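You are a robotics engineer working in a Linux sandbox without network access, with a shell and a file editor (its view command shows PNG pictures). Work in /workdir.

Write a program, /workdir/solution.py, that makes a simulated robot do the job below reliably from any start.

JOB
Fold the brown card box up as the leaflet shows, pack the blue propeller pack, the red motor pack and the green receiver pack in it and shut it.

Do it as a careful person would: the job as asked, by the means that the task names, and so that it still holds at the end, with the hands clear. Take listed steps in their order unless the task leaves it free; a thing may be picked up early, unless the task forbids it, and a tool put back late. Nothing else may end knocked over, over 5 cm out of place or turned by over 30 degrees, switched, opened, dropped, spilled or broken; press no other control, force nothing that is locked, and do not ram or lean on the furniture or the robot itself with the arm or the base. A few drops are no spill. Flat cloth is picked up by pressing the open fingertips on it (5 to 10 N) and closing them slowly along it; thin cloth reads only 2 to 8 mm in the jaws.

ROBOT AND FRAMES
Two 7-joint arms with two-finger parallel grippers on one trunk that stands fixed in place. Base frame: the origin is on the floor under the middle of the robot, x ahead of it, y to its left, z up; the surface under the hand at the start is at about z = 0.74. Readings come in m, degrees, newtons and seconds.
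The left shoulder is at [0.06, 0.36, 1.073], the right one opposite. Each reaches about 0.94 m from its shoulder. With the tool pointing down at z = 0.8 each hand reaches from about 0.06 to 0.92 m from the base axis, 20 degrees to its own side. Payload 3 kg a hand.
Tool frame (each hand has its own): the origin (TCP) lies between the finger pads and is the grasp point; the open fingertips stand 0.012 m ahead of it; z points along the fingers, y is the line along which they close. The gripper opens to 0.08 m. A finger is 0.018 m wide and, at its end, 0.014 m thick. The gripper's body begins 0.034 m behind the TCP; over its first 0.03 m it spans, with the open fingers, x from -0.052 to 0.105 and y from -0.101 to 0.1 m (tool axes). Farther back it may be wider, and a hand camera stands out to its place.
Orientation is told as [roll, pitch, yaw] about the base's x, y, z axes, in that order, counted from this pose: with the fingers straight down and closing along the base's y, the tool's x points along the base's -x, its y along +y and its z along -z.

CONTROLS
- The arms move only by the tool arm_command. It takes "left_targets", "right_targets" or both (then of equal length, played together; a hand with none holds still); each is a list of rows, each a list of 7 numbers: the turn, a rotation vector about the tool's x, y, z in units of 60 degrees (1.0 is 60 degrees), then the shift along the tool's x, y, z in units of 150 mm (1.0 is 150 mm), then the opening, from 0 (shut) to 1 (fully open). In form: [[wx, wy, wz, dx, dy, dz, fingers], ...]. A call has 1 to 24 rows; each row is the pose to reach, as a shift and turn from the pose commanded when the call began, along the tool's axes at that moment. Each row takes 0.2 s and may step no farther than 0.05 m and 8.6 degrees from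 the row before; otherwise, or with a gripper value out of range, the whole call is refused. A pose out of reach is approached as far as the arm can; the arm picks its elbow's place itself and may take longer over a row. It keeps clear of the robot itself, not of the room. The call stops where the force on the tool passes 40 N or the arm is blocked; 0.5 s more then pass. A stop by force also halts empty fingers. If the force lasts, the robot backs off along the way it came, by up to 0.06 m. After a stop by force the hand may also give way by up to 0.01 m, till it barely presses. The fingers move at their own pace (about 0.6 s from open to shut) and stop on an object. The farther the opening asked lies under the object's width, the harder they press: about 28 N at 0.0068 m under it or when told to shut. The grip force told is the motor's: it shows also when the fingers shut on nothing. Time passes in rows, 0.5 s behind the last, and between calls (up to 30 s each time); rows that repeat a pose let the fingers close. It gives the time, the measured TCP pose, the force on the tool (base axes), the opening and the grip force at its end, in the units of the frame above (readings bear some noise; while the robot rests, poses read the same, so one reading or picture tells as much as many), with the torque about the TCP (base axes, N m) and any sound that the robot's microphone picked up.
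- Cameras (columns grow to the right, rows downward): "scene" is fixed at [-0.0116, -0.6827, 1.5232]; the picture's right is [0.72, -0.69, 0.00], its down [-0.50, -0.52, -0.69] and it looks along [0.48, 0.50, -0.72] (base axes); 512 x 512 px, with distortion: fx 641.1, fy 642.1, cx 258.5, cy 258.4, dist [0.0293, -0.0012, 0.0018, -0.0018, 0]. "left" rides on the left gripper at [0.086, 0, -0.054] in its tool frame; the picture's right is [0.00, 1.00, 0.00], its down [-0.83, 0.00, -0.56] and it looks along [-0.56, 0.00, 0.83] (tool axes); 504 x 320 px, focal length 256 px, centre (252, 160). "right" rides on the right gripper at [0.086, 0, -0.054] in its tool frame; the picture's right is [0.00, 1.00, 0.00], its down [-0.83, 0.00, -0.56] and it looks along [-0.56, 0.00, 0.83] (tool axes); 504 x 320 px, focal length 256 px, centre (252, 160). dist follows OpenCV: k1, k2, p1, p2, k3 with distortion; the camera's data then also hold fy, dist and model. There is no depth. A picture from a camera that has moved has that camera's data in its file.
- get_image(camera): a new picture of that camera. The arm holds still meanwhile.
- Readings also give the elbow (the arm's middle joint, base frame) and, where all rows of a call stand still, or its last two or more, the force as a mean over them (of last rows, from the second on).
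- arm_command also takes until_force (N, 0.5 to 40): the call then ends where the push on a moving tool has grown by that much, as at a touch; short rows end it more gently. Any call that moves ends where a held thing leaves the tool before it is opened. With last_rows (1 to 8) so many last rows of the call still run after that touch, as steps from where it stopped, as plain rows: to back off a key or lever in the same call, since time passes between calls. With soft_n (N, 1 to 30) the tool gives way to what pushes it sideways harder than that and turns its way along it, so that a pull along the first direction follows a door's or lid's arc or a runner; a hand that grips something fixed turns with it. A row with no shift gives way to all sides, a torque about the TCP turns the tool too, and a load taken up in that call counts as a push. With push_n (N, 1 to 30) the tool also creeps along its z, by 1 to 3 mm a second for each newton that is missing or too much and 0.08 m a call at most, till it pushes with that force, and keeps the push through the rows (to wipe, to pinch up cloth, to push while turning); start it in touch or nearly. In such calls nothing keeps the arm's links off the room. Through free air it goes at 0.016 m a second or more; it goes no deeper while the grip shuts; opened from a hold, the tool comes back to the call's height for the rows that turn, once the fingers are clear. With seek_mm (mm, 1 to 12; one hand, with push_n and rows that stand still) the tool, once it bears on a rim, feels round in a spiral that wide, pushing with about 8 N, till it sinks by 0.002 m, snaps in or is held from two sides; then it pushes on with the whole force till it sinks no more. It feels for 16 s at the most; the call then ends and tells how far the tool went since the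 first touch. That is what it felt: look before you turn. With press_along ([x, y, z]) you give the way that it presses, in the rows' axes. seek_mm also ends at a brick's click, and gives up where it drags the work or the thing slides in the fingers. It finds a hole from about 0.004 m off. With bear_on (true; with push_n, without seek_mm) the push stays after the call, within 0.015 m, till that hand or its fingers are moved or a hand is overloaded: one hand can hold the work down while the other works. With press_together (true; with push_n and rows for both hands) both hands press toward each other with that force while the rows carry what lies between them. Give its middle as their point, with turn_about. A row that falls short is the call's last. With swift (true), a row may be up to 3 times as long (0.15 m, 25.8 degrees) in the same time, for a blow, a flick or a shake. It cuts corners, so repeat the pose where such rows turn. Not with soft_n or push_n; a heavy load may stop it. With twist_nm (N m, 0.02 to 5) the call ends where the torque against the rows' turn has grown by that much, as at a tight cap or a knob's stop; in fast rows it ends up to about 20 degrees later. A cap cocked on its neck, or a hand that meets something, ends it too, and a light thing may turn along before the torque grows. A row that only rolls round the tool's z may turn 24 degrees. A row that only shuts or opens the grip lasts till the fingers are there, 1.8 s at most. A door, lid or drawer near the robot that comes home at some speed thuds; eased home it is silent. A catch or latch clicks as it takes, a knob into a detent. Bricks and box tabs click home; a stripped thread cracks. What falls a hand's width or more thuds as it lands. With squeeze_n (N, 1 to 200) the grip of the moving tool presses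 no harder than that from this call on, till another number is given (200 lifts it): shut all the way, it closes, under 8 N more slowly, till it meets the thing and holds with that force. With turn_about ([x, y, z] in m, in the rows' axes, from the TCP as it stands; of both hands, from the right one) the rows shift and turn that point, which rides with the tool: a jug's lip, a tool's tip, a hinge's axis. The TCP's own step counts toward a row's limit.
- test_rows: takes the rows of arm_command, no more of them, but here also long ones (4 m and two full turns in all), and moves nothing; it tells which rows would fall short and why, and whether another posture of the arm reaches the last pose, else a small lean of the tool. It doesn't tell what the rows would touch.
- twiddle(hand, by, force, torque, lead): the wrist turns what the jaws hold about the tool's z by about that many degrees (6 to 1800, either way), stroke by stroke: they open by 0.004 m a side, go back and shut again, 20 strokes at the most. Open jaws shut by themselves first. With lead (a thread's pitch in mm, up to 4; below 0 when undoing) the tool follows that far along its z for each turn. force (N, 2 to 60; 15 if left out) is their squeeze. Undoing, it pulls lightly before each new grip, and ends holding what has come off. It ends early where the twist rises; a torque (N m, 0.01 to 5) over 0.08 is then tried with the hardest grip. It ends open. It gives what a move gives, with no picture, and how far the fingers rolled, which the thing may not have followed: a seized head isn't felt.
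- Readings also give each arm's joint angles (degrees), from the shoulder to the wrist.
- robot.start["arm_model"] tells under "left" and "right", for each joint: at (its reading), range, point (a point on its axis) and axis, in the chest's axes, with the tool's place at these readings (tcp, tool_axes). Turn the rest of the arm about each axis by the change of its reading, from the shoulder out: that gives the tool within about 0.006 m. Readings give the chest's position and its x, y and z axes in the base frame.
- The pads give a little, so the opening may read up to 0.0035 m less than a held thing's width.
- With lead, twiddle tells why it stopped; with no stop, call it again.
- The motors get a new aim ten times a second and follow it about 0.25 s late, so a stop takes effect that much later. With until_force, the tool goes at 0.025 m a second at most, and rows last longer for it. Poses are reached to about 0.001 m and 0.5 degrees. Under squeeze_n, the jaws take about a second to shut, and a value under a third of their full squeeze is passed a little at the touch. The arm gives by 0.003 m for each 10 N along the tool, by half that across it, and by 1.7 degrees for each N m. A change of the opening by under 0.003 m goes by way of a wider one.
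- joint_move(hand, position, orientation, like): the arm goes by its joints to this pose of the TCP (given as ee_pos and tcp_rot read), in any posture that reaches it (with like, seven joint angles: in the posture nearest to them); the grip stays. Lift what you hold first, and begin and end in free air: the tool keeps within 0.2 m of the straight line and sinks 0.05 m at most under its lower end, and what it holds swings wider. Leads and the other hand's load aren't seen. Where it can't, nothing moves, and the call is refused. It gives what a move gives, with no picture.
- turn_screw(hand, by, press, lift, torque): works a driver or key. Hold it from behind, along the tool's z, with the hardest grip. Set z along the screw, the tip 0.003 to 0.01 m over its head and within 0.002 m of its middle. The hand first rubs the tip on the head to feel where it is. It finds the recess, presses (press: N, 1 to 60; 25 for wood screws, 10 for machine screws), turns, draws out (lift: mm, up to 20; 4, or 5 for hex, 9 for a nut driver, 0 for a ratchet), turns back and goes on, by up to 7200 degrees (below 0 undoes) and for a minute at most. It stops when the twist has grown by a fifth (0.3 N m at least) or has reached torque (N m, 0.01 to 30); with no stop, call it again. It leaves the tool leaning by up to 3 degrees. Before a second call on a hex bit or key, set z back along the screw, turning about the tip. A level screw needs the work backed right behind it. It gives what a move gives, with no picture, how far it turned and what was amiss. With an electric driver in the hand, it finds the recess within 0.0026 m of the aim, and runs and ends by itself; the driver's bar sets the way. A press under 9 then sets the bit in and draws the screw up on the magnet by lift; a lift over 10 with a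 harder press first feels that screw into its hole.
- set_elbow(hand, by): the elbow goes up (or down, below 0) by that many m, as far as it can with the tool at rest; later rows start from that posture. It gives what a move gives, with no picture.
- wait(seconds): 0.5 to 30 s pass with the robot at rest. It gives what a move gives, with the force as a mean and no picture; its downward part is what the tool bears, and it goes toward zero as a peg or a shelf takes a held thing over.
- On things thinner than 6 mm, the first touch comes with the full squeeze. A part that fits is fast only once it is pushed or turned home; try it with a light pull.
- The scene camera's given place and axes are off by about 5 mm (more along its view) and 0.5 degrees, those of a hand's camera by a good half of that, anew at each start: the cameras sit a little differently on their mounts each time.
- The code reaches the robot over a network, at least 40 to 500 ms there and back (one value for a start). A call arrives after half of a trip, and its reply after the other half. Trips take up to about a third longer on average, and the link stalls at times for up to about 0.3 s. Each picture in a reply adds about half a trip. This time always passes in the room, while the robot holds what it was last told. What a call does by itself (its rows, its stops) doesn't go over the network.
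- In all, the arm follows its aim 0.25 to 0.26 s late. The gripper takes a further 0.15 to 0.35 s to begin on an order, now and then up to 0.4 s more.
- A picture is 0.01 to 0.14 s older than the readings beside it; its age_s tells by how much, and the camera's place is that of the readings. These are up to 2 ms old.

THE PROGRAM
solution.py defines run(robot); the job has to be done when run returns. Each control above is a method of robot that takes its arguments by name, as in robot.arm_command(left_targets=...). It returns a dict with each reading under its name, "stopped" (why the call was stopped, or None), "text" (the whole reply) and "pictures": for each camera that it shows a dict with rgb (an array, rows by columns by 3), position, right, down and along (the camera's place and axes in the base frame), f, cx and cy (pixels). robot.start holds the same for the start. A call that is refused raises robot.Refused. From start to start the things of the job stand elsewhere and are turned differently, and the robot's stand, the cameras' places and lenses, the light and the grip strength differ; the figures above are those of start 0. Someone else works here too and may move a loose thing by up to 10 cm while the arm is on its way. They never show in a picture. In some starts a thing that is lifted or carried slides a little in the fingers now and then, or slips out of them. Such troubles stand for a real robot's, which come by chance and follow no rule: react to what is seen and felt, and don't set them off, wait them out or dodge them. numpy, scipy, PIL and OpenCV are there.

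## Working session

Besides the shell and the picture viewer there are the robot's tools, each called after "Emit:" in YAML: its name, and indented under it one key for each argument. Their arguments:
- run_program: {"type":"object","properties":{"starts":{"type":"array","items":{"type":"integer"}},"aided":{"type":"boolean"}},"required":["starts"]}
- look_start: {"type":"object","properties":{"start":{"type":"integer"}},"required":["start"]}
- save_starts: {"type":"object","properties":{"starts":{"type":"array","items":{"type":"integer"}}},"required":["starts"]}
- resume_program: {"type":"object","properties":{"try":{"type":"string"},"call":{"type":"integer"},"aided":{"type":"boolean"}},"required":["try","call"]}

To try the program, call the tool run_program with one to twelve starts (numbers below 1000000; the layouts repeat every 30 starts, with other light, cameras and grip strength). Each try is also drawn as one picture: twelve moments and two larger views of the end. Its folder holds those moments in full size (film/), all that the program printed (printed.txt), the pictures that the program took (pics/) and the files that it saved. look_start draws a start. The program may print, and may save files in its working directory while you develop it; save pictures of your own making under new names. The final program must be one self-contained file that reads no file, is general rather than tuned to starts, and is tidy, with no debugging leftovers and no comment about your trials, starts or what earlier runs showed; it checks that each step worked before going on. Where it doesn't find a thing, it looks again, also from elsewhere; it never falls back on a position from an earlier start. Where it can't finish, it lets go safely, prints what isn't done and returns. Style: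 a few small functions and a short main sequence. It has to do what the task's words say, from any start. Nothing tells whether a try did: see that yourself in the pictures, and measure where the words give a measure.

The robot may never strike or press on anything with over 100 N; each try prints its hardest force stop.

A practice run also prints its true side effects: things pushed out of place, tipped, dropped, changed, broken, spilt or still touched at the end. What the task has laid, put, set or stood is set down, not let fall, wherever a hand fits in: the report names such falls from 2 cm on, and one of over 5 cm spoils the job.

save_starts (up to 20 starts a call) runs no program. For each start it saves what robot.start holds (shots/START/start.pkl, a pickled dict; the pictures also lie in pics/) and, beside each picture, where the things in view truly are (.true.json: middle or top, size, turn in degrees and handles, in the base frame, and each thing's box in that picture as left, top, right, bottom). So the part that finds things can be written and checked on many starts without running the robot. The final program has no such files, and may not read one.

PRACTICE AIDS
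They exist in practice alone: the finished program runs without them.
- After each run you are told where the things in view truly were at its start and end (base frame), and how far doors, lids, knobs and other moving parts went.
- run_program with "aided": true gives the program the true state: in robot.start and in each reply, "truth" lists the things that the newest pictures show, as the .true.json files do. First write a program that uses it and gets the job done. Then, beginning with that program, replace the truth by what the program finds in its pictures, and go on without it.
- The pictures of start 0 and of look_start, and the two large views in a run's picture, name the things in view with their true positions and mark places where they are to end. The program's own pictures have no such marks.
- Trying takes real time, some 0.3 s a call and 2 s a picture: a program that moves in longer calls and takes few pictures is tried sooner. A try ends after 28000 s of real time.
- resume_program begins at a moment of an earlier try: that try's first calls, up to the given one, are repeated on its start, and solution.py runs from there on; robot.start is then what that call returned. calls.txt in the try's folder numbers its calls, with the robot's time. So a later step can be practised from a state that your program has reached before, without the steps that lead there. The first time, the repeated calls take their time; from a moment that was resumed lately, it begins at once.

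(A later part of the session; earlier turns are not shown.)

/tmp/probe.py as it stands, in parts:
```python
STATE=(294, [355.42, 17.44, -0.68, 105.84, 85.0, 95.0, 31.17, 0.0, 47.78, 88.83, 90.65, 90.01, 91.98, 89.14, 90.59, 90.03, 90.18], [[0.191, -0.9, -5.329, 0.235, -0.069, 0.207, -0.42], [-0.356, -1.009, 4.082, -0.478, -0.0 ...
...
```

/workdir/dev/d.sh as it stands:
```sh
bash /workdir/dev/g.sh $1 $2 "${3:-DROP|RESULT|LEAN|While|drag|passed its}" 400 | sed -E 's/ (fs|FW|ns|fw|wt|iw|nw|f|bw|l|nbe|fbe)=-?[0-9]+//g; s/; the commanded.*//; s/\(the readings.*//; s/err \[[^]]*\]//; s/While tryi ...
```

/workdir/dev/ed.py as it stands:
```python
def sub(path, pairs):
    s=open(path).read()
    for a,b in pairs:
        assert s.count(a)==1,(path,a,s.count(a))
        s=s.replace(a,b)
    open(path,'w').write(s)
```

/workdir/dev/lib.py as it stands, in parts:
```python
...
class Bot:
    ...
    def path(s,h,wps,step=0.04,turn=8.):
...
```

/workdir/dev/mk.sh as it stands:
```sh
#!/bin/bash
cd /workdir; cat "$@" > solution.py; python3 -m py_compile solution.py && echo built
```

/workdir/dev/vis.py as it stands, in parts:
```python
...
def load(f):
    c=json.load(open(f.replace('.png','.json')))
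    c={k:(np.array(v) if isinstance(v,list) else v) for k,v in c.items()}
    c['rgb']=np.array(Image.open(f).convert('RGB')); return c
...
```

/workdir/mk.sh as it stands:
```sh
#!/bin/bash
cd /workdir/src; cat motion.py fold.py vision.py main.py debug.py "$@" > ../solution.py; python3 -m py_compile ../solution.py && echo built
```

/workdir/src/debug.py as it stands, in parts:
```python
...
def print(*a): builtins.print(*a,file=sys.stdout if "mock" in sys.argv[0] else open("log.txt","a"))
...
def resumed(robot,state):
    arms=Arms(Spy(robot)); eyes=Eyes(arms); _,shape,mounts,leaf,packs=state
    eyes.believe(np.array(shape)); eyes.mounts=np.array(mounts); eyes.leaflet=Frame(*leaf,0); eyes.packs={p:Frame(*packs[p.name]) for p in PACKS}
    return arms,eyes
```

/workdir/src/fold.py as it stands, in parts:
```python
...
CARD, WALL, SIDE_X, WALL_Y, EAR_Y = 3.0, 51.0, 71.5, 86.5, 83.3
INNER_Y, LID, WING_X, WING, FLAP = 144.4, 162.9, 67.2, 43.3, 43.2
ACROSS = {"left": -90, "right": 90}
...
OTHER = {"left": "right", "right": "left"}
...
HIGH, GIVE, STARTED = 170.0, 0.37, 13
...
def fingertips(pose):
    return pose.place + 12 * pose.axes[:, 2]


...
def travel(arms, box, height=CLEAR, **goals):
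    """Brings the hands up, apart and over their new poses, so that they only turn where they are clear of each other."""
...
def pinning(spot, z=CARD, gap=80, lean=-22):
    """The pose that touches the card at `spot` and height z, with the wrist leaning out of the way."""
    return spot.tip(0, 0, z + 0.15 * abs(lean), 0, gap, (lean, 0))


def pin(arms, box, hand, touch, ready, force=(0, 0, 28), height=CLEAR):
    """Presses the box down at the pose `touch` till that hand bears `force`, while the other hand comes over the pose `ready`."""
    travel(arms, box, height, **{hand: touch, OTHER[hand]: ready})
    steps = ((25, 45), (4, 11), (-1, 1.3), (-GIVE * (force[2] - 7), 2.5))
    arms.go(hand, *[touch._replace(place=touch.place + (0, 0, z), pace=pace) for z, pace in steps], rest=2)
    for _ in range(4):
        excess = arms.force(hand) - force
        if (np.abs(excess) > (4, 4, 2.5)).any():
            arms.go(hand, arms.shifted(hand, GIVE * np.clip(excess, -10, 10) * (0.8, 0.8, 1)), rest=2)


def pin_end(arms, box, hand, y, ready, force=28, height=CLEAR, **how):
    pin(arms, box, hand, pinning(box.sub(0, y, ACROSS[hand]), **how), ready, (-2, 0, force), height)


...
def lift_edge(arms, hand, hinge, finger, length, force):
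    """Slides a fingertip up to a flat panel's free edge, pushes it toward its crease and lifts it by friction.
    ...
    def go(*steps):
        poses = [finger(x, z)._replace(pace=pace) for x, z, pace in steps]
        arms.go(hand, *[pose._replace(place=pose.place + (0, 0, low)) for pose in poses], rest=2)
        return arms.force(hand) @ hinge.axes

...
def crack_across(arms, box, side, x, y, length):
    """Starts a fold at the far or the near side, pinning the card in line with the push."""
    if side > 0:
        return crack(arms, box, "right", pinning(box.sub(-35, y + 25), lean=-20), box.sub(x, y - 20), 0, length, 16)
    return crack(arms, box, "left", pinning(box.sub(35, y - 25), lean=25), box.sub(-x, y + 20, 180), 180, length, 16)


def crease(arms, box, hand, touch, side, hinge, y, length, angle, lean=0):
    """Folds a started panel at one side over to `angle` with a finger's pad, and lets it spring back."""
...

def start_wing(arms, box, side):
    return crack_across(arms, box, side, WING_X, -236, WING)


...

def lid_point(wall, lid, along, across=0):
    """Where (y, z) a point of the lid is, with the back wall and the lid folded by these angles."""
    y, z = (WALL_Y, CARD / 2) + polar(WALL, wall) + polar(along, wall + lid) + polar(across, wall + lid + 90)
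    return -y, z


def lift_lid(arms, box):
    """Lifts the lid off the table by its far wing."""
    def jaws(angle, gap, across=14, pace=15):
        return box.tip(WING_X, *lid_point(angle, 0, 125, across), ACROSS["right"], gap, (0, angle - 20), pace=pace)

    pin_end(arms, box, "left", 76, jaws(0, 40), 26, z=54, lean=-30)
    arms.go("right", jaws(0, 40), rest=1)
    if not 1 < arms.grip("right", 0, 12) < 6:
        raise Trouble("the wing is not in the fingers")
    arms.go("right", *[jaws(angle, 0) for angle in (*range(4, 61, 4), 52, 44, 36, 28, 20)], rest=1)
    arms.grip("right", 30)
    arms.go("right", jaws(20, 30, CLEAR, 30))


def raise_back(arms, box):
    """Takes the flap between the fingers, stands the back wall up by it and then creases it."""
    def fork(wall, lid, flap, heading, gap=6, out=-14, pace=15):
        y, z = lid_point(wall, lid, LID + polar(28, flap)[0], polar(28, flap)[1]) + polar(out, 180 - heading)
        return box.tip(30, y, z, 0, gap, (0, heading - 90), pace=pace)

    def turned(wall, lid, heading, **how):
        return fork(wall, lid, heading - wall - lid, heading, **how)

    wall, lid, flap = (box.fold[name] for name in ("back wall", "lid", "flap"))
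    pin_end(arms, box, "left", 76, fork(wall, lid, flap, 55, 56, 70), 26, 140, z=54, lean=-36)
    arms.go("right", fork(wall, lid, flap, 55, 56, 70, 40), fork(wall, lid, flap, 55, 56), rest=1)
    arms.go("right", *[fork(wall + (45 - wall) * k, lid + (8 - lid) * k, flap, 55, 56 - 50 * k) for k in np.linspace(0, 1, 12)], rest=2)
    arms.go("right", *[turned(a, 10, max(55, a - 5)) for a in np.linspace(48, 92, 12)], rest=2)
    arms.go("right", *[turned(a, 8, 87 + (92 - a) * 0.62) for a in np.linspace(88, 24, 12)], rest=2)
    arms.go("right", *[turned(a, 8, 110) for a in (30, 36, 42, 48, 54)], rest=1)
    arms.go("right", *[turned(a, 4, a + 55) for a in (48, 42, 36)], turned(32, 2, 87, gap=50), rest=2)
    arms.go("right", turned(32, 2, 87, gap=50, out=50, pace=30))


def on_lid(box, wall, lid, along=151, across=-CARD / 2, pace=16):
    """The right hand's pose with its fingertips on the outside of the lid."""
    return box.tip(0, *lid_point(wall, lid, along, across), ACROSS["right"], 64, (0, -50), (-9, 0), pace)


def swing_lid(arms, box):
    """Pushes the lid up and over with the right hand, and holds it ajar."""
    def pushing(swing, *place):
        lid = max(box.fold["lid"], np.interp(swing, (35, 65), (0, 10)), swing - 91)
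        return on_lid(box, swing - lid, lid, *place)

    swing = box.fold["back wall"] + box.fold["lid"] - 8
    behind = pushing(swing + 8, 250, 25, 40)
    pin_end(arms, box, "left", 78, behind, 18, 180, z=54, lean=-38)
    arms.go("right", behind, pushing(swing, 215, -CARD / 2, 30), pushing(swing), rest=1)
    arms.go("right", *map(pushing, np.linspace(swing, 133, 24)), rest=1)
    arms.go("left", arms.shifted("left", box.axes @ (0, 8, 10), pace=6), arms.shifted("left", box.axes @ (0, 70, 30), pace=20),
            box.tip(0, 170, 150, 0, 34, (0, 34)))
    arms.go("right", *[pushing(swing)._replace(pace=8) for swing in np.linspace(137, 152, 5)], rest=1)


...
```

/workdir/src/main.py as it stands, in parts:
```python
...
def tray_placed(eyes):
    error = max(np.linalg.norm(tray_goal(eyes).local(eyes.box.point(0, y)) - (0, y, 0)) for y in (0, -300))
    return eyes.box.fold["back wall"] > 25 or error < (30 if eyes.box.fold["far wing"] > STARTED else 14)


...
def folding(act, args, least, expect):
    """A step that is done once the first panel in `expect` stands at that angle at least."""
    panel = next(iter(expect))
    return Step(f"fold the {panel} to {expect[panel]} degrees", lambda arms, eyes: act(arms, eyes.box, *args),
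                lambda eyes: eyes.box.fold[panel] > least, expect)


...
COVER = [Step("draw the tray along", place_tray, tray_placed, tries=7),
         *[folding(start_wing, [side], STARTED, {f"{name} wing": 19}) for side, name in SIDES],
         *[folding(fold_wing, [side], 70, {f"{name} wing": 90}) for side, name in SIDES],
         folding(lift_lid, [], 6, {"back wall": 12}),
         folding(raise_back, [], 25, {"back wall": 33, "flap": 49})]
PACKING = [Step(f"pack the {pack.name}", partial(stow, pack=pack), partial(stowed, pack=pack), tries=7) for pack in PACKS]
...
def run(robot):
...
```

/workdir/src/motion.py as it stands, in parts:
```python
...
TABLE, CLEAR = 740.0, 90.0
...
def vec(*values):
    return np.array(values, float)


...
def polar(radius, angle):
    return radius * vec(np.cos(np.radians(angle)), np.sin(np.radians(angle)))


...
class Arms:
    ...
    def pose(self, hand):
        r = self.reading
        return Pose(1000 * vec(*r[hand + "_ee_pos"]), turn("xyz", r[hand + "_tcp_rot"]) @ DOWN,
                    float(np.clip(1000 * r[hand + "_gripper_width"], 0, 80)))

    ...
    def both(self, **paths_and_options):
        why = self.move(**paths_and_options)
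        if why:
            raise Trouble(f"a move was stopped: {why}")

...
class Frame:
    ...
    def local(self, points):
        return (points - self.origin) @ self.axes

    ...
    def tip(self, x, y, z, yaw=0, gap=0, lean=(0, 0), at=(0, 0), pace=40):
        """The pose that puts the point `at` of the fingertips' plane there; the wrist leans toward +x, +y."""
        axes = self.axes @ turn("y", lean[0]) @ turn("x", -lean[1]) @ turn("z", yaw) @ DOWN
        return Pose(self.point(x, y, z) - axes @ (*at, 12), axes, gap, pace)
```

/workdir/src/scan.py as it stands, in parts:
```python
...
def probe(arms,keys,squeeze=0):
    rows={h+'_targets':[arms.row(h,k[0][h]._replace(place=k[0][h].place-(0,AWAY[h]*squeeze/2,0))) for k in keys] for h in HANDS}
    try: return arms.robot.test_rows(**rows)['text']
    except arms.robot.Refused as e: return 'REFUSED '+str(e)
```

```bash
cd /workdir; cp -r src old/src_125; cat dev/g.sh; for s in 282 283 286 292 293; do echo == $s; bash dev/g.sh 125 $s "passed its" 170; done; sed -n 52,90p runs/125_start288/log.txt | cut -c1-130
```

```text
# run start pattern [width]
grep -E "$3" /workdir/runs/$1_start$2/log.txt | sed -E 's/  +/ /g; s/\[ /[/g; s/ \]/]/g' | cut -c1-${4:-180}
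== 282
[42] square_blank:252 L[-74.6 165.9 0.4] g1.8/0 F[0 1 0] R[53. -329.2 0.4] g0.0/26 F[0 -1 -1] b[-3 -2 0]-2 ['stopped in row 5 (left hand): the force on the tool passed it
[201] roll_front:403 L[0.6 77.4 14.1] g20.7/4 F[0 0 0] R[0.4 -83.5 48.3] g27.2/0 F[0 -1 5] b[1 -1 0]0 fs=89 iw=80 wt=85 FW=89 ns=89 ['stopped in row 7 (right hand): the f
== 283
[180] roll_front:403 L[1.1 80.8 16.4] g18.3/11 F[0 2 1] R[0.7 -84.4 47.8] g28.8/0 F[-1 0 6] b[1 2 2]0 t2 iw=87 wt=80 FW=89 bw=2 fs=88 ns=89 ['stopped in row 9 (right hand
[184] roll_front:403 L[0.3 84.1 18.7] g9.3/19 F[0 1 0] R[1. -84.1 48.3] g27.1/0 F[0 0 2] b[1 1 0]0 iw=104 wt=76 FW=90 fs=89 ns=89 ['stopped in row 3 (right hand): the for
While trying to lock the front wall: a move was stopped: stopped in row 3 (right hand): the force on the tool passed its limit at 40 N (the readings are from after the st
== 286
[220] press:412 L[-0.7 81.6 9.4] g15.6/10 F[1 2 1] b[2 1 0]1 fs=88 iw=99 wt=73 FW=89 ns=88 ['stopped in row 3 (left hand): the force on the tool passed its limit at 40 N 
== 292
[144] roll_front:403 L[-0.8 77.5 15.6] g15.8/19 F[1 2 2] R[0.7 -83.5 48.2] g26.4/0 F[0 0 3] b[1 -2 0]-0 fbe=93 nbe=96 iw=93 wt=76 FW=89 ns=88 fs=89 ['stopped in row 8 (ri
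== 293
[115] lift_edge:285 L[0.5 208.3 0.7] g12.8/1 F[-3 5 14] rF[0 -2 36] b[0 0 0]-0 fs=63 ns=63 ['stopped in row 4 (left hand): the force on the tool passed its limit at 40 N 
[189] lift_edge:287 L[-116.2 -215.7 5.8] g0.0/20 F[0 0 1] b[2 0 0]0 fs=89 ns=89 fw=25 ['stopped in row 3 (right hand): the force on the tool passed its limit at 40 N (the
SEE[60] box True 0.9 [364.3 -88.8  -0.3] err [ 0.2  0.9 -0.3] B[219 221] R[159 282] G[ 58 266]
[61] travel:215 L[-138.9   21.9   87.9] g0.0/21 F[ 0  0 -1] R[ 35.3 -24.6  87.5] g80.2/0 F[0 0 0] b[ 0 -1  0]0 fs=21 
[62] pin:227 R[ 35.3 -25.8   6.5] g80.1/0 F[-4 -4 24] b[ 0 -1  0]0 fs=21 
[63] pin:231 R[ 35.3 -25.8   6.5] g80.1/0 F[ 0 -2 25] b[ 0 -1  0]0 fs=21 
[64] pin:231 R[ 35.2 -25.7   6.3] g80.1/0 F[ 1  0 29] b[ 0 -1  0]0 fs=21 
[65] pin:231 R[ 35.2 -25.7   6.3] g80.1/0 F[ 2 -1 29] b[ 0 -1  0]0 fs=21 
[66] lift_edge:280 L[-135.6   19.1    4.2] g0.0/20 F[0 0 0] rF[ 3 -1 29] b[ 0 -1  0]0 fs=21 
[67] lift_edge:285 L[-138.1   19.5    1.6] g0.0/20 F[0 0 0] rF[ 2 -1 29] b[ 0 -1  0]0 fs=21 
[68] lift_edge:285 L[-136.8   19.7    0.9] g0.0/20 F[0 0 0] rF[ 2 -1 29] b[ 0 -1  0]0 fs=21 
[69] lift_edge:285 L[-135.4   19.3    0.8] g0.0/20 F[0 0 0] rF[ 2 -1 29] b[0 0 0]0 fs=21 
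[70] lift_edge:285 L[-134.1   19.4    1.8] g0.0/21 F[0 0 0] rF[ 2 -1 29] b[0 0 0]0 fs=21 
[71] lift_edge:285 L[-132.3   19.2    0.5] g0.0/21 F[0 0 0] rF[ 2 -1 29] b[0 0 0]0 fs=21 
[72] lift_edge:285 L[-130.5   20.9    4.9] g0.0/20 F[0 0 0] rF[ 2 -1 29] b[0 0 0]0 fs=21 
[73] lift_edge:285 L[-129.2   19.4    3.5] g0.0/20 F[-2  0  2] rF[ 2 -1 29] b[0 0 0]0 fs=21 
[74] lift_edge:285 L[-127.8   19.4    3.4] g0.0/20 F[-4  1  5] rF[ 3 -1 29] b[0 0 0]0 fs=21 
[75] lift_edge:285 L[-126.    18.7    3.8] g0.0/20 F[-2 -1  3] rF[ 2 -1 29] b[0 0 0]0 fs=21 
[76] lift_edge:285 L[-123.9   19.5    3.9] g0.0/20 F[0 0 0] rF[ 2 -1 29] b[0 0 0]0 fs=21 
[77] lift_edge:285 L[-123.3   19.3    3.5] g0.0/21 F[-2  0  3] rF[ 2 -1 29] b[0 0 0]0 fs=21 
[78] lift_edge:285 L[-122.1   19.3    3.7] g0.0/21 F[-2  0  3] rF[ 2 -1 29] b[0 0 0]0 fs=21 
[79] lift_edge:285 L[-119.8   19.6    3.6] g0.0/20 F[-2  0  3] rF[ 2 -1 29] b[0 0 0]0 fs=21 
[80] lift_edge:285 L[-118.1   19.5    3.6] g0.0/20 F[-3  1  3] rF[ 3 -1 29] b[0 0 0]0 fs=21 
[81] lift_edge:285 L[-116.5   19.8    3.6] g0.0/20 F[-1  1  3] rF[ 2 -1 29] b[0 0 0]0 fs=21 
[82] lift_edge:285 L[-114.7   20.1    3.6] g0.0/20 F[-2  1  3] rF[ 2 -1 29] b[0 0 0]0 fs=21 
[83] lift_edge:285 L[-113.7   19.2    3.5] g0.0/21 F[-2  2  4] rF[ 2 -1 29] b[0 0 0]0 fs=21 
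[84] lift_edge:285 L[-111.9   19.4    3.8] g0.0/20 F[0 0 0] rF[ 2 -1 29] b[0 0 0]0 fs=21 
[85] lift_edge:285 L[-111.1   19.2    3.7] g0.0/20 F[-2 -1  2] rF[ 2 -1 29] b[0 0 0]0 fs=21 
While trying to fold the near side to 19 degrees: the card's edge was not felt
[86] let_go:1177 L[-111.1   19.3    3.7] g0.0/20 F[-1 -1  2] rF[ 2 -1 29] b[0 0 0]0 fs=21 
[87] let_go:1177 lF[-1 -1  2] R[ 35.  -25.6   6.3] g80.1/0 F[ 2 -1 29] b[0 0 0]0 fs=21 
[88] travel:215 L[ 24.  102.1 169.8] g79.5/0 F[0 0 0] R[  23.6 -191.6  171.4] g80.2/0 F[0 0 0] b[-2 -1  0]0 fs=21 
SEE[90] box True 0.93 [362.4 -89.4  -0.4] err [ 0.4  0.6 -0.4] ns1 B[221 222] R[161 283] G[ 60 267]
[91] travel:215 L[-139.    19.6   88.3] g0.0/20 F[0 1 0] R[ 33.6 -22.7  91.2] g80.2/0 F[1 0 0] b[ 0 -1  0]0 fs=21 
[92] pin:227 R[ 37.5 -26.    6.6] g80.2/0 F[-10  -3  29] b[ 0 -1  0]0 fs=21 
[93] pin:231 R[ 37.7 -25.9   6.5] g80.2/0 F[-5 -3 30] b[ 0 -1  0]0 fs=21 
[94] pin:231 R[ 37.6 -25.9   6.6] g80.2/0 F[ 2  1 26] b[ 0 -1  0]0 fs=21 
[95] pin:231 R[ 37.6 -25.9   6.5] g80.2/0 F[ 4 -3 29] b[ 0 -1  0]0 fs=21 
[96] lift_edge:280 L[-137.3   18.3    3.6] g0.0/20 F[0 0 0] rF[ 4 -3 29] b[ 0 -1  0]0 fs=21 
[97] lift_edge:285 L[-137.7   20.7    1.9] g0.0/20 F[0 0 0] rF[ 4 -3 29] b[ 0 -1  0]0 fs=21 
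[98] lift_edge:285 L[-135.7   21.4    1.6] g0.0/20 F[0 0 0] rF[ 4 -3 29] b[ 0 -1  0]0 fs=21 
```

```bash
cd /workdir; sed -n 152,172p runs/125_start283/log.txt | cut -c1-200; grep -n "" solution.py | sed -n '395,425p' | cut -c1-100
```

```text
[168] crack:297 L[  0.  209.6  10.8] g0.1/23 F[0 0 0] rF[ 0 -3 31] b[-1 -1  0]0 iw=3 wt=14 fs=62 ns=63 
[169] raise_front:361 L[ -1.3 152.4  65.4] g0.1/22 F[-2  2  0] rF[ 0 -4 31] b[-1 -1  0]0 iw=13 wt=38 FW=28 fs=62 ns=63 
[170] raise_front:362 L[-1.8 79.5 82.1] g0.1/23 F[1 1 2] rF[ 1 -3 31] b[-1 -1  0]0 iw=10 wt=32 FW=84 fs=62 ns=63 
[171] raise_front:363 L[ -0.3 197.6 110.7] g0.1/23 F[ 1  1 -1] rF[ 0 -2 32] b[-1 -1  0]0 iw=3 wt=18 FW=40 fs=62 ns=63 
[172] travel:215 L[ 15.3 100.6 168. ] g80.2/0 F[0 0 0] R[  23.  -190.3  170. ] g80.1/0 F[ 0 -1  0] b[-1 -1  0]0 iw=3 wt=18 FW=40 fs=62 
SEE[174] box True 0.96 [369.9 -90.   -1.3] err [ 0.3 -0.3  0.3] FW36/40 wt27/18 iw0/3 B[177 219] R[231 162] G[165 135]
[175] travel:215 L[ -2.  232.9 108. ] g60.1/0 F[0 0 0] R[  0.7 -83.8 112.9] g80.1/0 F[ 0 -1  0] b[0 0 0]0 iw=3 wt=18 FW=40 fs=62 ns=63 
[176] hold_sides:374 R[  0.9 -84.1  43.6] g24.0/0 F[-2  1 23] b[1 0 0]0 iw=3 wt=18 FW=40 fs=92 ns=92 
[177] roll_front:400 L[  1.4 131.2  92.3] g60.2/0 F[0 0 0] rF[ 1 -1 23] b[1 0 0]0 iw=6 wt=24 FW=78 fs=92 ns=92 
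[178] roll_front:401 L[ 0.4 68.8 57.1] g60.0/0 F[1 1 4] rF[-1  0 22] b[1 0 0]0 iw=20 wt=69 FW=90 fs=92 ns=92 
[179] roll_front:402 L[ 1.  71.  11.9] g36.7/1 F[-1 -1  1] rF[ 0  0 23] b[1 0 0]0 iw=49 wt=98 FW=90 fs=92 ns=92 
[180] roll_front:403 L[ 1.1 80.8 16.4] g18.3/11 F[0 2 1] R[  0.7 -84.4  47.8] g28.8/0 F[-1  0  6] b[1 2 2]0 t2 iw=87 wt=80 FW=89 bw=2 fs=88 ns=89 ['stopped in row 9 (right hand): the force on the tool
[181] roll_front:403 lF[0 3 1] rF[ 0 -1  4] b[1 1 2]0 t2 iw=88 wt=80 FW=89 bw=2 fs=89 ns=90 
[182] roll_front:403 L[-0.9 83.8 18.5] g14.0/0 F[ 0  0 -1] R[  0.1 -83.3  48.8] g32.0/0 F[-1  0  4] b[0 1 0]0 iw=109 fbe=94 wt=69 FW=90 fs=88 ns=88 ['stopped in row 4 (left hand): the held thing left 
[183] roll_front:403 b[0 2 0]0 iw=103 wt=70 FW=90 fs=88 ns=88 
[184] roll_front:403 L[ 0.3 84.1 18.7] g9.3/19 F[0 1 0] R[  1.  -84.1  48.3] g27.1/0 F[0 0 2] b[1 1 0]0 iw=104 wt=76 FW=90 fs=89 ns=89 ['stopped in row 3 (right hand): the force on the tool passed its
[185] roll_front:403 b[1 1 0]0 iw=104 wt=76 FW=90 fs=89 ns=89 
While trying to lock the front wall: a move was stopped: stopped in row 3 (right hand): the force on the tool passed its limit at 40 N (the readings are from after the stop); the commanded pose is now
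[186] let_go:1177 L[ 0.3 84.  18.7] g23.2/0 F[0 0 0] b[1 1 0]0 iw=102 wt=76 FW=90 fs=89 ns=89 
[187] let_go:1177 R[  1.2 -83.8  49.9] g39.8/0 F[-1  0  7] b[1 1 0]0 iw=103 fbe=94 wt=76 FW=90 fs=88 nbe=94 ns=88 
[188] travel:215 L[ 16.2  99.6 169.5] g80.1/0 F[-1  0  0] R[  22.5 -189.5  168.4] g80.0/0 F[1 0 0] b[1 1 0]0 iw=103 wt=76 FW=90 fs=88 
395:    hold_sides(arms, box)
396:    if box.fold["wall top"] + box.fold["inner wall"] > 65:
397:        arms.go("left", trailing(150, 80, 80, 35, 30), trailing(135, 28, 80, 35, 15),
398:                *[trailing(*p) for p in ((120, 30, 80, 35), (100, 35, 76, 33), (89, 40, 62, 28),
399:    else:
400:        arms.go("left", leading(190, 52, 20), *[leading(*(WALL_Y, CARD / 2) + polar(max(89, 105 
401:        arms.go("left", *[leading(*p) for p in ((75, 90), (62, 89), (50, 87), (40, 83), (31, 76)
402:    arms.go("left", *closing((41.5, 95, 48), (45, 93, 41), (50, 91, 35), (54, 90, 28), (54, 90, 
403:    arms.both(left=closing((59, 90, 12), (64, 90, 13), (69, 90, 15), (74, 90, 17), (78, 89, 19),
404:              right=[on_ears(box, 90.5, 3), on_ears(box, 88.5, 5.5)], rest=2)
405:    arms.go("right", on_ears(box, 88.5, 30, 8))
406:
407:
408:def lock_front(arms, box):
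409:    """Rolls the front wall in and presses on it with the palm till both tabs click; the fingers
410:    def press(gap, z):
411:        z = max(z, fingertips(arms.pose("left"))[2] - TABLE - 9)
412:        arms.move(left=[box.tip(0, EAR_Y, z, 0, gap, pace=2)], rest=3)
413:
414:    roll_front(arms, box)
415:    for steps in (((8.6, 18), (8.6, 4), (8.6, -1)), ((13, 11), (4, 12), (7.8, 12), (7.8, 4), (7.
416:                  ((13, 11), (10, 6), (6, 5), (0, 4), (9, -1))) * 2:
417:        for step in steps:
418:            if arms.clicks < 2:
419:                press(*step)
420:    press(28, 8)
421:    if arms.clicks < 2:
422:        raise Trouble("the front wall's tabs did not click home")
423:
424:
425:def slide(arms, box, goal):
```

```bash
cd /workdir; ls pics | head -30; ls dev; ls runs/125_start290/film | head -20
```

```text
m.png
r0.png
s0.png
clr.py
d.sh
data.py
drift.py
drop.py
e1.py
e10.py
e11.py
e12.py
e13.py
e14.py
e15.py
e16.py
e17.py
e18.py
e19.py
e2.py
e20.py
e21.py
e22.py
e23.py
e24.py
e3.py
e4.py
e5.py
e6.py
e7.py
e8.py
e9.py
ed.py
edge.py
g.sh
kin.py
l.sh
lay.py
lean.py
lean2.py
lib.py
lib2.py
lib3.py
locks.py
mk.sh
mkdrop.sh
mock.py
mont.py
nw.py
o.sh
out.sh
pins.py
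post.py
q.sh
res.py
s1.py
s2.py
s3.py
scanshow.py
short.py
tr.sh
v1.py
v10.py
v11.py
v2.py
v3.py
v4.py
v5.py
v6.py
v7.py
v8.py
v9.py
vis.py
wall.py
wander.py
wings.py
00_0s.png
01_30s.png
02_70s.png
03_94s.png
04_120s.png
05_174s.png
06_226s.png
07_323s.png
08_403s.png
09_499s.png
10_693s.png
11_748s.png
```

```bash
cd /workdir; cat > /tmp/lf.py <<'EOF'
import glob,json,numpy as np
from PIL import Image
exec(''.join(open('/workdir/src/'+f).read() for f in('motion.py','fold.py','vision.py')))
d='/workdir/runs/125_start290'
st=eval(open(d+'/state.txt').readlines()[-1]); lx,ly=st[3]
u,v=np.meshgrid(np.linspace(215,-215,1300),np.linspace(305,-5,930))
P=np.dstack([lx+0.5*v,ly+u,TABLE+3+0.866*v])
acc=0;W=0
for f in sorted(glob.glob(d+'/pics/*_left.png')+glob.glob(d+'/pics/*_right.png')+glob.glob(d+'/pics/*scene.png'))[:3]:
    j=json.load(open(f[:-4]+'.json')); rgb=np.array(Image.open(f).convert('RGB'))
    if 'scene' not in f: continue
    L=(P-1000*vec(*j['position']))@vec(j['right'],j['down'],j['along']).T
    px=np.float32(vec(j['cx'],j['cy'])+j['f']*L[...,:2]/L[...,2:]); acc=cv2.remap(rgb,px,None,cv2.INTER_CUBIC)
Image.fromarray(np.uint8(acc)).save('/tmp/m.png')
EOF
grep -l -i leaflet dev/*.py src/t*.py src/scan.py | head; ls /tmp/*.png | head -40; ls runs | head -8
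```

```text
dev/lay.py
dev/lib.py
dev/mock.py
dev/v5.py
dev/v6.py
/tmp/a.png
/tmp/b.png
/tmp/m.png
003_start0
004_start0
005_start0
006_start0
007_start0
008_start0
009_start0
010_start0
```

```bash
cd /workdir; ls runs/003_start0/pics runs/004_start0/pics | head -30; python3 -c "
from PIL import Image
for f in ('pics/m.png','pics/r0.png','pics/s0.png'): print(f,Image.open(f).size)"; python3 /tmp/lf.py
```

```text
pics/m.png (1600, 800)
pics/r0.png (1512, 960)
pics/s0.png (1536, 1536)ls: cannot access 'runs/003_start0/pics': No such file or directory
ls: cannot access 'runs/004_start0/pics': No such file or directory
```

View /tmp/m.png

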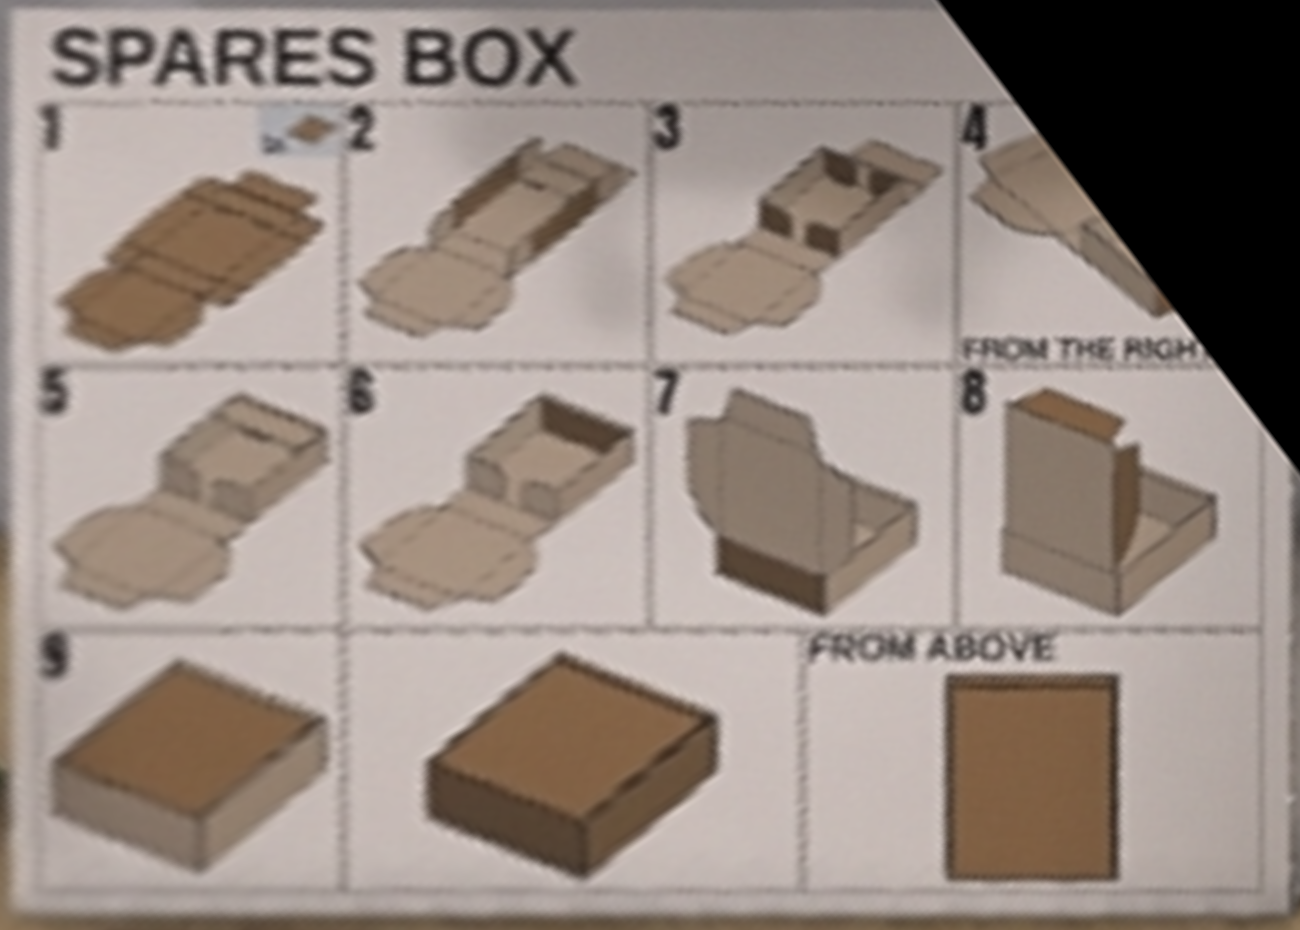

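```bash
cd /workdir; cat src/motion.py src/fold.py src/vision.py src/main.py > old/final_125.py; for s in 290 293 289; do echo == $s; grep -n -A3 "slide:" runs/125_start$s/log.txt | tail -5 | cut -c1-150; done; bash dev/g.sh 125 290 "lift_lid|raise_back|swing_lid" 150; sed -n 160,166p runs/125_start290/calls.txt | cut -c1-100
```

```text
== 290
== 293
133-[148] grip:142 L[-0.5 83.2 30.1] g9.5/16 F[0 0 0] b[ 0 -1  0]-0 fs=89 ns=89 FW=90 wt=84 iw=97 
134:[149] slide:434 L[ -6.6 179.8  29.9] g9.5/16 F[0 0 0] b[-4 96  0]2 fs=89 ns=89 FW=90 wt=84 iw=97 
135-[150] grip:142 L[ -6.6 179.7  29.9] g35.8/0 F[0 0 0] b[-4 96 -1]2 fs=89 ns=89 FW=90 wt=83 iw=96 
136-[151] travel:215 L[ 17.2 100.1 169.6] g80.0/0 F[0 1 0] R[  27.8 -188.6  170.5] g80.0/0 F[0 0 0] b[-4 96 -1]2 fs=89 ns=89 FW=90 wt=83 iw=96 
137-SEE[153] box True 0.98 [366.5  14.1  -0.1] err [ 0.3 -0.  -0.2] B[-44 209] R[ 41 165] G[109 190]
== 289
154-[170] grip:142 L[-1.1 84.7 29.8] g9.5/20 F[0 0 0] b[0 1 0]0 fs=89 ns=89 FW=90 wt=83 iw=97 
155:[171] slide:434 L[ -1.7 198.5  30.9] g9.5/20 F[0 0 0] b[  1 115   0]1 fs=89 ns=89 FW=90 wt=83 iw=97 
156-[172] grip:142 L[ -1.8 198.5  30.9] g36.6/0 F[0 0 0] b[  1 115   0]1 fs=89 ns=89 FW=90 wt=83 iw=96 
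157-[173] travel:215 L[ 21.6  97.6 171. ] g79.9/0 F[0 1 0] R[  27.8 -191.1  170. ] g79.8/0 F[1 0 0] b[  1 115   0]1 fs=89 ns=89 FW=90 wt=83 iw=96 
158-SEE[175] box True 0.97 [517.6 -19.4  -0.1] err [ 0.3  0.5 -0.2] B[ -8 218] R[236 176] G[133 245]
[256] lift_lid:458 lF[-3 0 22] R[69.3 -261. 17.] g39.7/0 F[0 -1 0] b[1 0 0]-0 ns=89 FW=90 fs=89 wt=90 iw=89 nw=90 fw=88 
[258] lift_lid:461 lF[-3 -1 25] R[66.2 -243.7 85.1] g3.1/12 F[1 1 0] b[1 -1 2]-0 t1 ns=90 FW=90 fs=90 wt=93 iw=86 nw=90 l=2 fw=90 
[259] lift_lid:461 lF[-2 -2 23] R[67. -247.2 75.8] g2.6/12 F[0 0 0] b[1 -1 0]-0 ns=90 FW=90 fs=90 wt=93 iw=86 nw=90 fw=90 
[261] lift_lid:463 lF[-2 -1 23] R[68.1 -221.2 147.3] g29.6/0 F[0 0 -1] b[1 -1 0]-0 ns=90 FW=90 fs=90 wt=93 iw=86 l=-1 fw=88 
[268] raise_back:477 lF[-4 -1 24] R[28.3 -315.8 38.5] g55.9/0 F[0 -1 0] b[0 0 0]-0 ns=90 FW=90 fs=90 wt=94 iw=86 nw=90 l=-2 fw=88 
[269] raise_back:478 lF[-1 0 24] R[29.4 -230.8 179.4] g5.9/0 F[0 -1 0] b[0 0 0]-0 ns=90 FW=90 fs=90 wt=94 iw=85 nw=90 l=9 f=1 fw=88 
[270] raise_back:478 lF[-1 -1 24] R[29.5 -230.8 179.3] g5.9/0 F[0 0 0] b[0 0 0]-0 ns=90 FW=90 fs=90 wt=94 iw=85 nw=90 l=9 f=1 fw=88 
[271] raise_back:479 lF[-1 0 23] R[28.5 -52.6 225.2] g6.2/2 F[-1 0 1] b[0 0 0]-0 ns=90 FW=90 fs=90 wt=94 iw=85 nw=90 l=10 f=-3 fw=88 
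[272] raise_back:480 lF[-1 -1 23] R[31.5 -264.4 122.] g6.1/2 F[-1 -3 2] b[0 0 0]-0 ns=90 FW=90 fs=90 wt=95 iw=85 nw=90 l=2 f=90 fw=88 
[273] raise_back:480 lF[-1 0 24] R[31.7 -262.9 122.1] g6.1/2 F[0 -2 2] b[0 0 0]-0 ns=90 FW=90 fs=90 wt=95 iw=85 nw=90 l=2 f=92 fw=88 
[274] raise_back:481 lF[-2 1 24] R[30. -187.3 201.5] g6.0/1 F[0 0 0] b[0 0 0]-0 ns=90 FW=90 fs=90 wt=95 iw=84 nw=90 l=3 f=50 fw=88 
[275] raise_back:482 lF[-1 0 24] R[30. -265.4 134.4] g50.0/0 F[0 0 0] b[0 0 0]-0 ns=90 FW=90 fs=90 wt=95 iw=84 nw=90 f=47 fw=88 
[276] raise_back:483 lF[-2 -1 23] R[28.1 -269.4 197.5] g50.0/0 F[0 -1 0] b[0 0 0]-0 ns=90 FW=90 fs=90 wt=95 iw=84 nw=90 f=47 fw=88 
[333] swing_lid:500 lF[-4 1 17] R[-0.9 -278.5 73.4] g63.8/0 F[-1 0 0] b[1 0 0]-1 ns=90 FW=90 fs=90 wt=95 iw=84 nw=90 f=46 fw=88 
[334] swing_lid:501 lF[-3 1 18] R[1.1 -93.6 195.4] g63.6/0 F[0 -1 0] b[1 0 0]-1 ns=90 FW=90 fs=90 wt=95 iw=84 nw=90 l=7 f=46 fw=88 
[335] swing_lid:501 lF[-3 0 16] R[2.4 11.3 156.7] g63.9/0 F[0 -1 0] b[1 0 0]-1 ns=90 FW=90 fs=90 wt=95 iw=84 nw=90 l=44 f=46 fw=88 
[336] swing_lid:502 L[1.3 169.4 150.1] g33.7/0 F[0 0 0] b[-1 10 0]0 ns=90 bw=90 FW=90 fs=90 wt=95 iw=84 nw=90 l=40 f=46 fw=88 
[337] swing_lid:504 R[-2.1 42.4 117.9] g63.8/0 F[0 0 0] b[-2 14 0]0 ns=90 FW=90 fs=90 wt=95 iw=84 nw=90 l=62 f=46 fw=88 
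160 360.1 s arm_command
161 363.5 s arm_command
162 364.7 s arm_command
163 365.9 s arm_command
164 367.1 s arm_command
165 368.3 s arm_command
166 370.5 s arm_command
```

```bash
cd /workdir; cat > /tmp/e.py <<'EOF'
import sys; sys.path.insert(0,'/workdir/dev')
from ed import sub
s=open('src/fold.py').read()
a=s.index('def lift_lid'); b=s.index('def raise_back')
c=s.index('def on_lid'); d=s.index('def swing_lid')
e=s.index('def start_wing'); f=s.index('def lid_point')
new='''def raise_back(arms, box):
    """Lifts the lid by the end of its flap, stands the back wall up by it and lets it spring back."""
    def finger(x, z):
        return hinge.tip(x, 0, z, 180, 60, (np.interp(z, (0, 36, 55, 90), (4, 28, 36, 50)), 0), (-9, 0), 16)

    hinge, length, wall = box.sub(0, -WALL_Y, -90), WALL + LID + FLAP, box.fold["back wall"]
    pin_end(arms, box, "left", 76, finger(length + 15, 0), 26, HIGH, z=54, lean=-36)
    if wall < 4:
        lift_edge(arms, "right", hinge, finger, length, 4)
    else:
        arms.go("right", *[finger(*polar(length + out, tilt)) for out, tilt in ((15, wall - 4), (-4, wall - 4), (-4, 28), (-4, 40))])
    arms.go("right", *[on_lid(box, angle, 8, 180) for angle in np.linspace(50, 91, 9)], rest=3)
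    arms.go("right", *[on_lid(box, angle, 0, 180) for angle in np.linspace(85, 22, 9)], on_lid(box, 22, 0, 240))


def start_wing(arms, box, side):
    felt = crack_across(arms, box, side, WING_X, -236, WING)
    let_lid_up(arms, box, "left" if side > 0 else "right")
    return felt


def fold_wing(arms, box, side):
    crease(arms, box, "left", pinning(box.sub(0, -330, ACROSS["right"]), gap=70), side, WING_X, -225, WING, 177, 17)
    let_lid_up(arms, box, "right")


'''
s=s[:e]+s[f:a]+s[c:d]+new+s[b:c].replace('def raise_back','def fold_flap')+s[d:]
open('src/fold.py','w').write(s)
sub('src/fold.py',[('''def pin(arms, box, hand, touch, ready, force=(0, 0, 28), height=CLEAR):
    """Presses the box down at the pose `touch` till that hand bears `force`, while the other hand comes over the pose `ready`."""
    travel(arms, box, height, **{hand: touch, OTHER[hand]: ready})
''','''def with_lid(box, hand, poses):
    """Both hands' ways up from these poses, along the arc of the spot where that hand holds the sprung lid down."""
    touch = poses[hand]
    reach = abs(touch.axes[1, 1]) * touch.gap / 2 + 10 - WALL_Y - box.local(fingertips(touch))[1]
    arc = [box.axes @ (0, *polar(reach, 180 - angle) + (reach, 25)) for angle in np.linspace(0, box.fold["back wall"] + 5, 8)]
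    return {each: [pose._replace(place=pose.place + shift, pace=12) for shift in arc] for each, pose in poses.items()}


def let_lid_up(arms, box, hand):
    arms.both(**with_lid(box, hand, arms.aim))


def pin(arms, box, hand, touch, ready, force=(0, 0, 28), height=CLEAR):
    """Presses the box down at the pose `touch` till that hand bears `force`, while the other hand comes over the pose `ready`."""
    goals = {hand: touch, OTHER[hand]: ready}
    if box.fold["back wall"] > 6 and box.local(touch.place)[1] < -WALL_Y:
        ways = with_lid(box, hand, goals)
        travel(arms, box, HIGH + 20, **{each: way[-1] for each, way in ways.items()})
        arms.both(**{each: way[::-1] for each, way in ways.items()})
    else:
        travel(arms, box, height, **goals)
''')])
sub('src/main.py',[('''         *[folding(start_wing''','''         folding(raise_back, [], 10, {"back wall": 31}),
         *[folding(start_wing'''),('''         folding(lift_lid, [], 6, {"back wall": 12}),
         folding(raise_back, [], 25, {"back wall": 33, "flap": 49})]''','''         folding(fold_flap, [], 35, {"flap": 49, "back wall": 33})]'''),
('''eyes.box.fold["back wall"] > 25 or error < (30 if eyes.box.fold["far wing"] > STARTED else 14)''','''eyes.box.fold["flap"] > 35 or error < (30 if eyes.box.fold["back wall"] > 6 else 14)''')])
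EOF
python3 /tmp/e.py
cat > dev/mkres.sh <<'EOF'
mkres(){ # run_start call body
 ( echo "STATE=$(grep "^($2," runs/$1/state.txt | tail -1)"; echo "def run(robot):"; echo "    arms,eyes=resumed(robot,STATE); arms.clicks=2"; echo "$3" | sed 's/^/    /' ) > /tmp/probe.py; ./mk.sh /tmp/probe.py; }
EOF
. dev/mkres.sh; mkres 125_start293 153 "work(arms,eyes,COVER)"
```

```text
built
```

Emit:
resume_program:
  try: "125_start293"
  call: 153
  aided: true

```text
start 293: the program crashed; ended at 501 s after 55 calls; force stops 3, the hardest at 40 N; side effects: none; picture: runs/126_start293/film.png
truly, at the start (base frame, m): brown card box middle [0.401, -0.066, 0.741], turned -174.0 degrees; blue propeller pack middle [0.322, 0.223, 0.749], turned -163.0 degrees; brown card box inside top [0.402, -0.068, 0.743], turned -174.0 degrees; red motor pack middle [0.407, 0.179, 0.75], turned -102.0 degrees; green receiver pack middle [0.475, 0.204, 0.748], turned 76.0 degrees; box leaflet middle [0.649, -0.12, 0.873], turned -90.0 degrees; brown card box left side middle [0.498, -0.055, 0.741], turned to -0.0 degrees (shut 90.0, open 0.0); brown card box left back ear middle [0.51, -0.166, 0.741], turned to 0.0 degrees (shut 90.0, open 0.0); brown card box back wall middle [0.414, -0.178, 0.741], turned to -0.0 degrees (shut 90.0, open 0.0); brown card box left front ear middle [0.485, 0.057, 0.741], turned to -0.0 degrees (shut 90.0, open 0.0); brown card box right side middle [0.305, -0.077, 0.741], turned to -0.0 degrees (shut 90.0, open 0.0); brown card box left lid wing middle [0.513, -0.278, 0.741], turned to 0.0 degrees (shut 90.0, open 0.0); brown card box right back ear middle [0.318, -0.188, 0.741], turned to 0.0 degrees (shut 90.0, open 0.0);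 brown card box front wall middle [0.389, 0.045, 0.741], turned to -0.0 degrees (shut 90.0, open 0.0); brown card box lid middle [0.426, -0.284, 0.741], turned to 0.0 degrees (shut 90.0, open 0.0); brown card box wall top middle [0.386, 0.074, 0.741], turned to -0.0 degrees (shut 90.0, open 0.0)
truly, at the end (base frame, m): brown card box middle [0.367, 0.018, 0.742], turned -180.0 degrees; blue propeller pack middle [0.322, 0.223, 0.749], turned -163.0 degrees; brown card box inside top [0.367, 0.016, 0.743], turned -180.0 degrees; red motor pack middle [0.407, 0.179, 0.75], turned -102.0 degrees; green receiver pack middle [0.475, 0.204, 0.748], turned 76.0 degrees; brown card box wall top middle [0.367, 0.102, 0.792], turned to 93.8 degrees (shut 90.0, open 0.0); brown card box left front ear middle [0.41, 0.102, 0.767], turned to 89.6 degrees (shut 90.0, open 0.0); brown card box front wall middle [0.367, 0.105, 0.767], turned to 89.5 degrees (shut 90.0, open 0.0); brown card box inner wall middle [0.367, 0.098, 0.767], turned to 85.3 degrees (shut 90.0, open 0.0); brown card box left back ear middle [0.411, -0.065, 0.767], turned to 89.3 degrees (shut 90.0, open 0.0); brown card box left side middle [0.439, 0.018, 0.767], turned to 89.7 degrees (shut 90.0, open 0.0); brown card box lid middle [0.368, -0.201, 0.741], turned to 0.1 degrees (shut 90.0, open 0.0); brown card box left lid wing middle [0.454, -0.204, 0.742], turned to 0.2 degrees (shut 90.0, open 0.0); brown card box right back ear middle [0.324, -0.066, 0.767], turned to 88.8 degrees (shut 90.0, open 0.0); brown card box back wall middle [0.368, -0.094, 0.742], turned to -0.2 degrees (shut 90.0, open 0.0); brown card box right side middle [0.296, 0.018, 0.767], turned to 89.7 degrees (shut 90.0, open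 0.0)
truly, parts that move: brown card box left side turns from 90 (shut) to 0 (open) degrees: -0 at the start, -0 to 124.9 on the way, 89.7 at the end; brown card box left back ear turns from 90 (shut) to 0 (open) degrees: 0 at the start, 0 to 165.7 on the way, 89.3 at the end; brown card box back wall turns from 90 (shut) to 0 (open) degrees: -0 at the start, -0.6 to 1.4 on the way, -0.2 at the end; brown card box left front ear turns from 90 (shut) to 0 (open) degrees: -0 at the start, -0 to 166 on the way, 89.6 at the end; brown card box right side turns from 90 (shut) to 0 (open) degrees: -0 at the start, -0 to 126.1 on the way, 89.7 at the end; brown card box left lid wing turns from 90 (shut) to 0 (open) degrees: 0 at the start, 0 to 0.3 on the way, 0.2 at the end; brown card box right back ear turns from 90 (shut) to 0 (open) degrees: 0 at the start, 0 to 168.2 on the way, 88.8 at the end; brown card box front wall turns from 90 (shut) to 0 (open) degrees: -0 at the start, -0.5 to 90.4 on the way, 89.5 at the end
Traceback (most recent call last):
  File "solution.py", line 1354, in run
    work(arms,eyes,COVER)
    ~~~~^^^^^^^^^^^^^^^^^
  File "solution.py", line 1231, in work
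    raise Trouble(f"could not {step.name}")
<run_path>.Trouble: could not fold the back wall to 31 degrees
```

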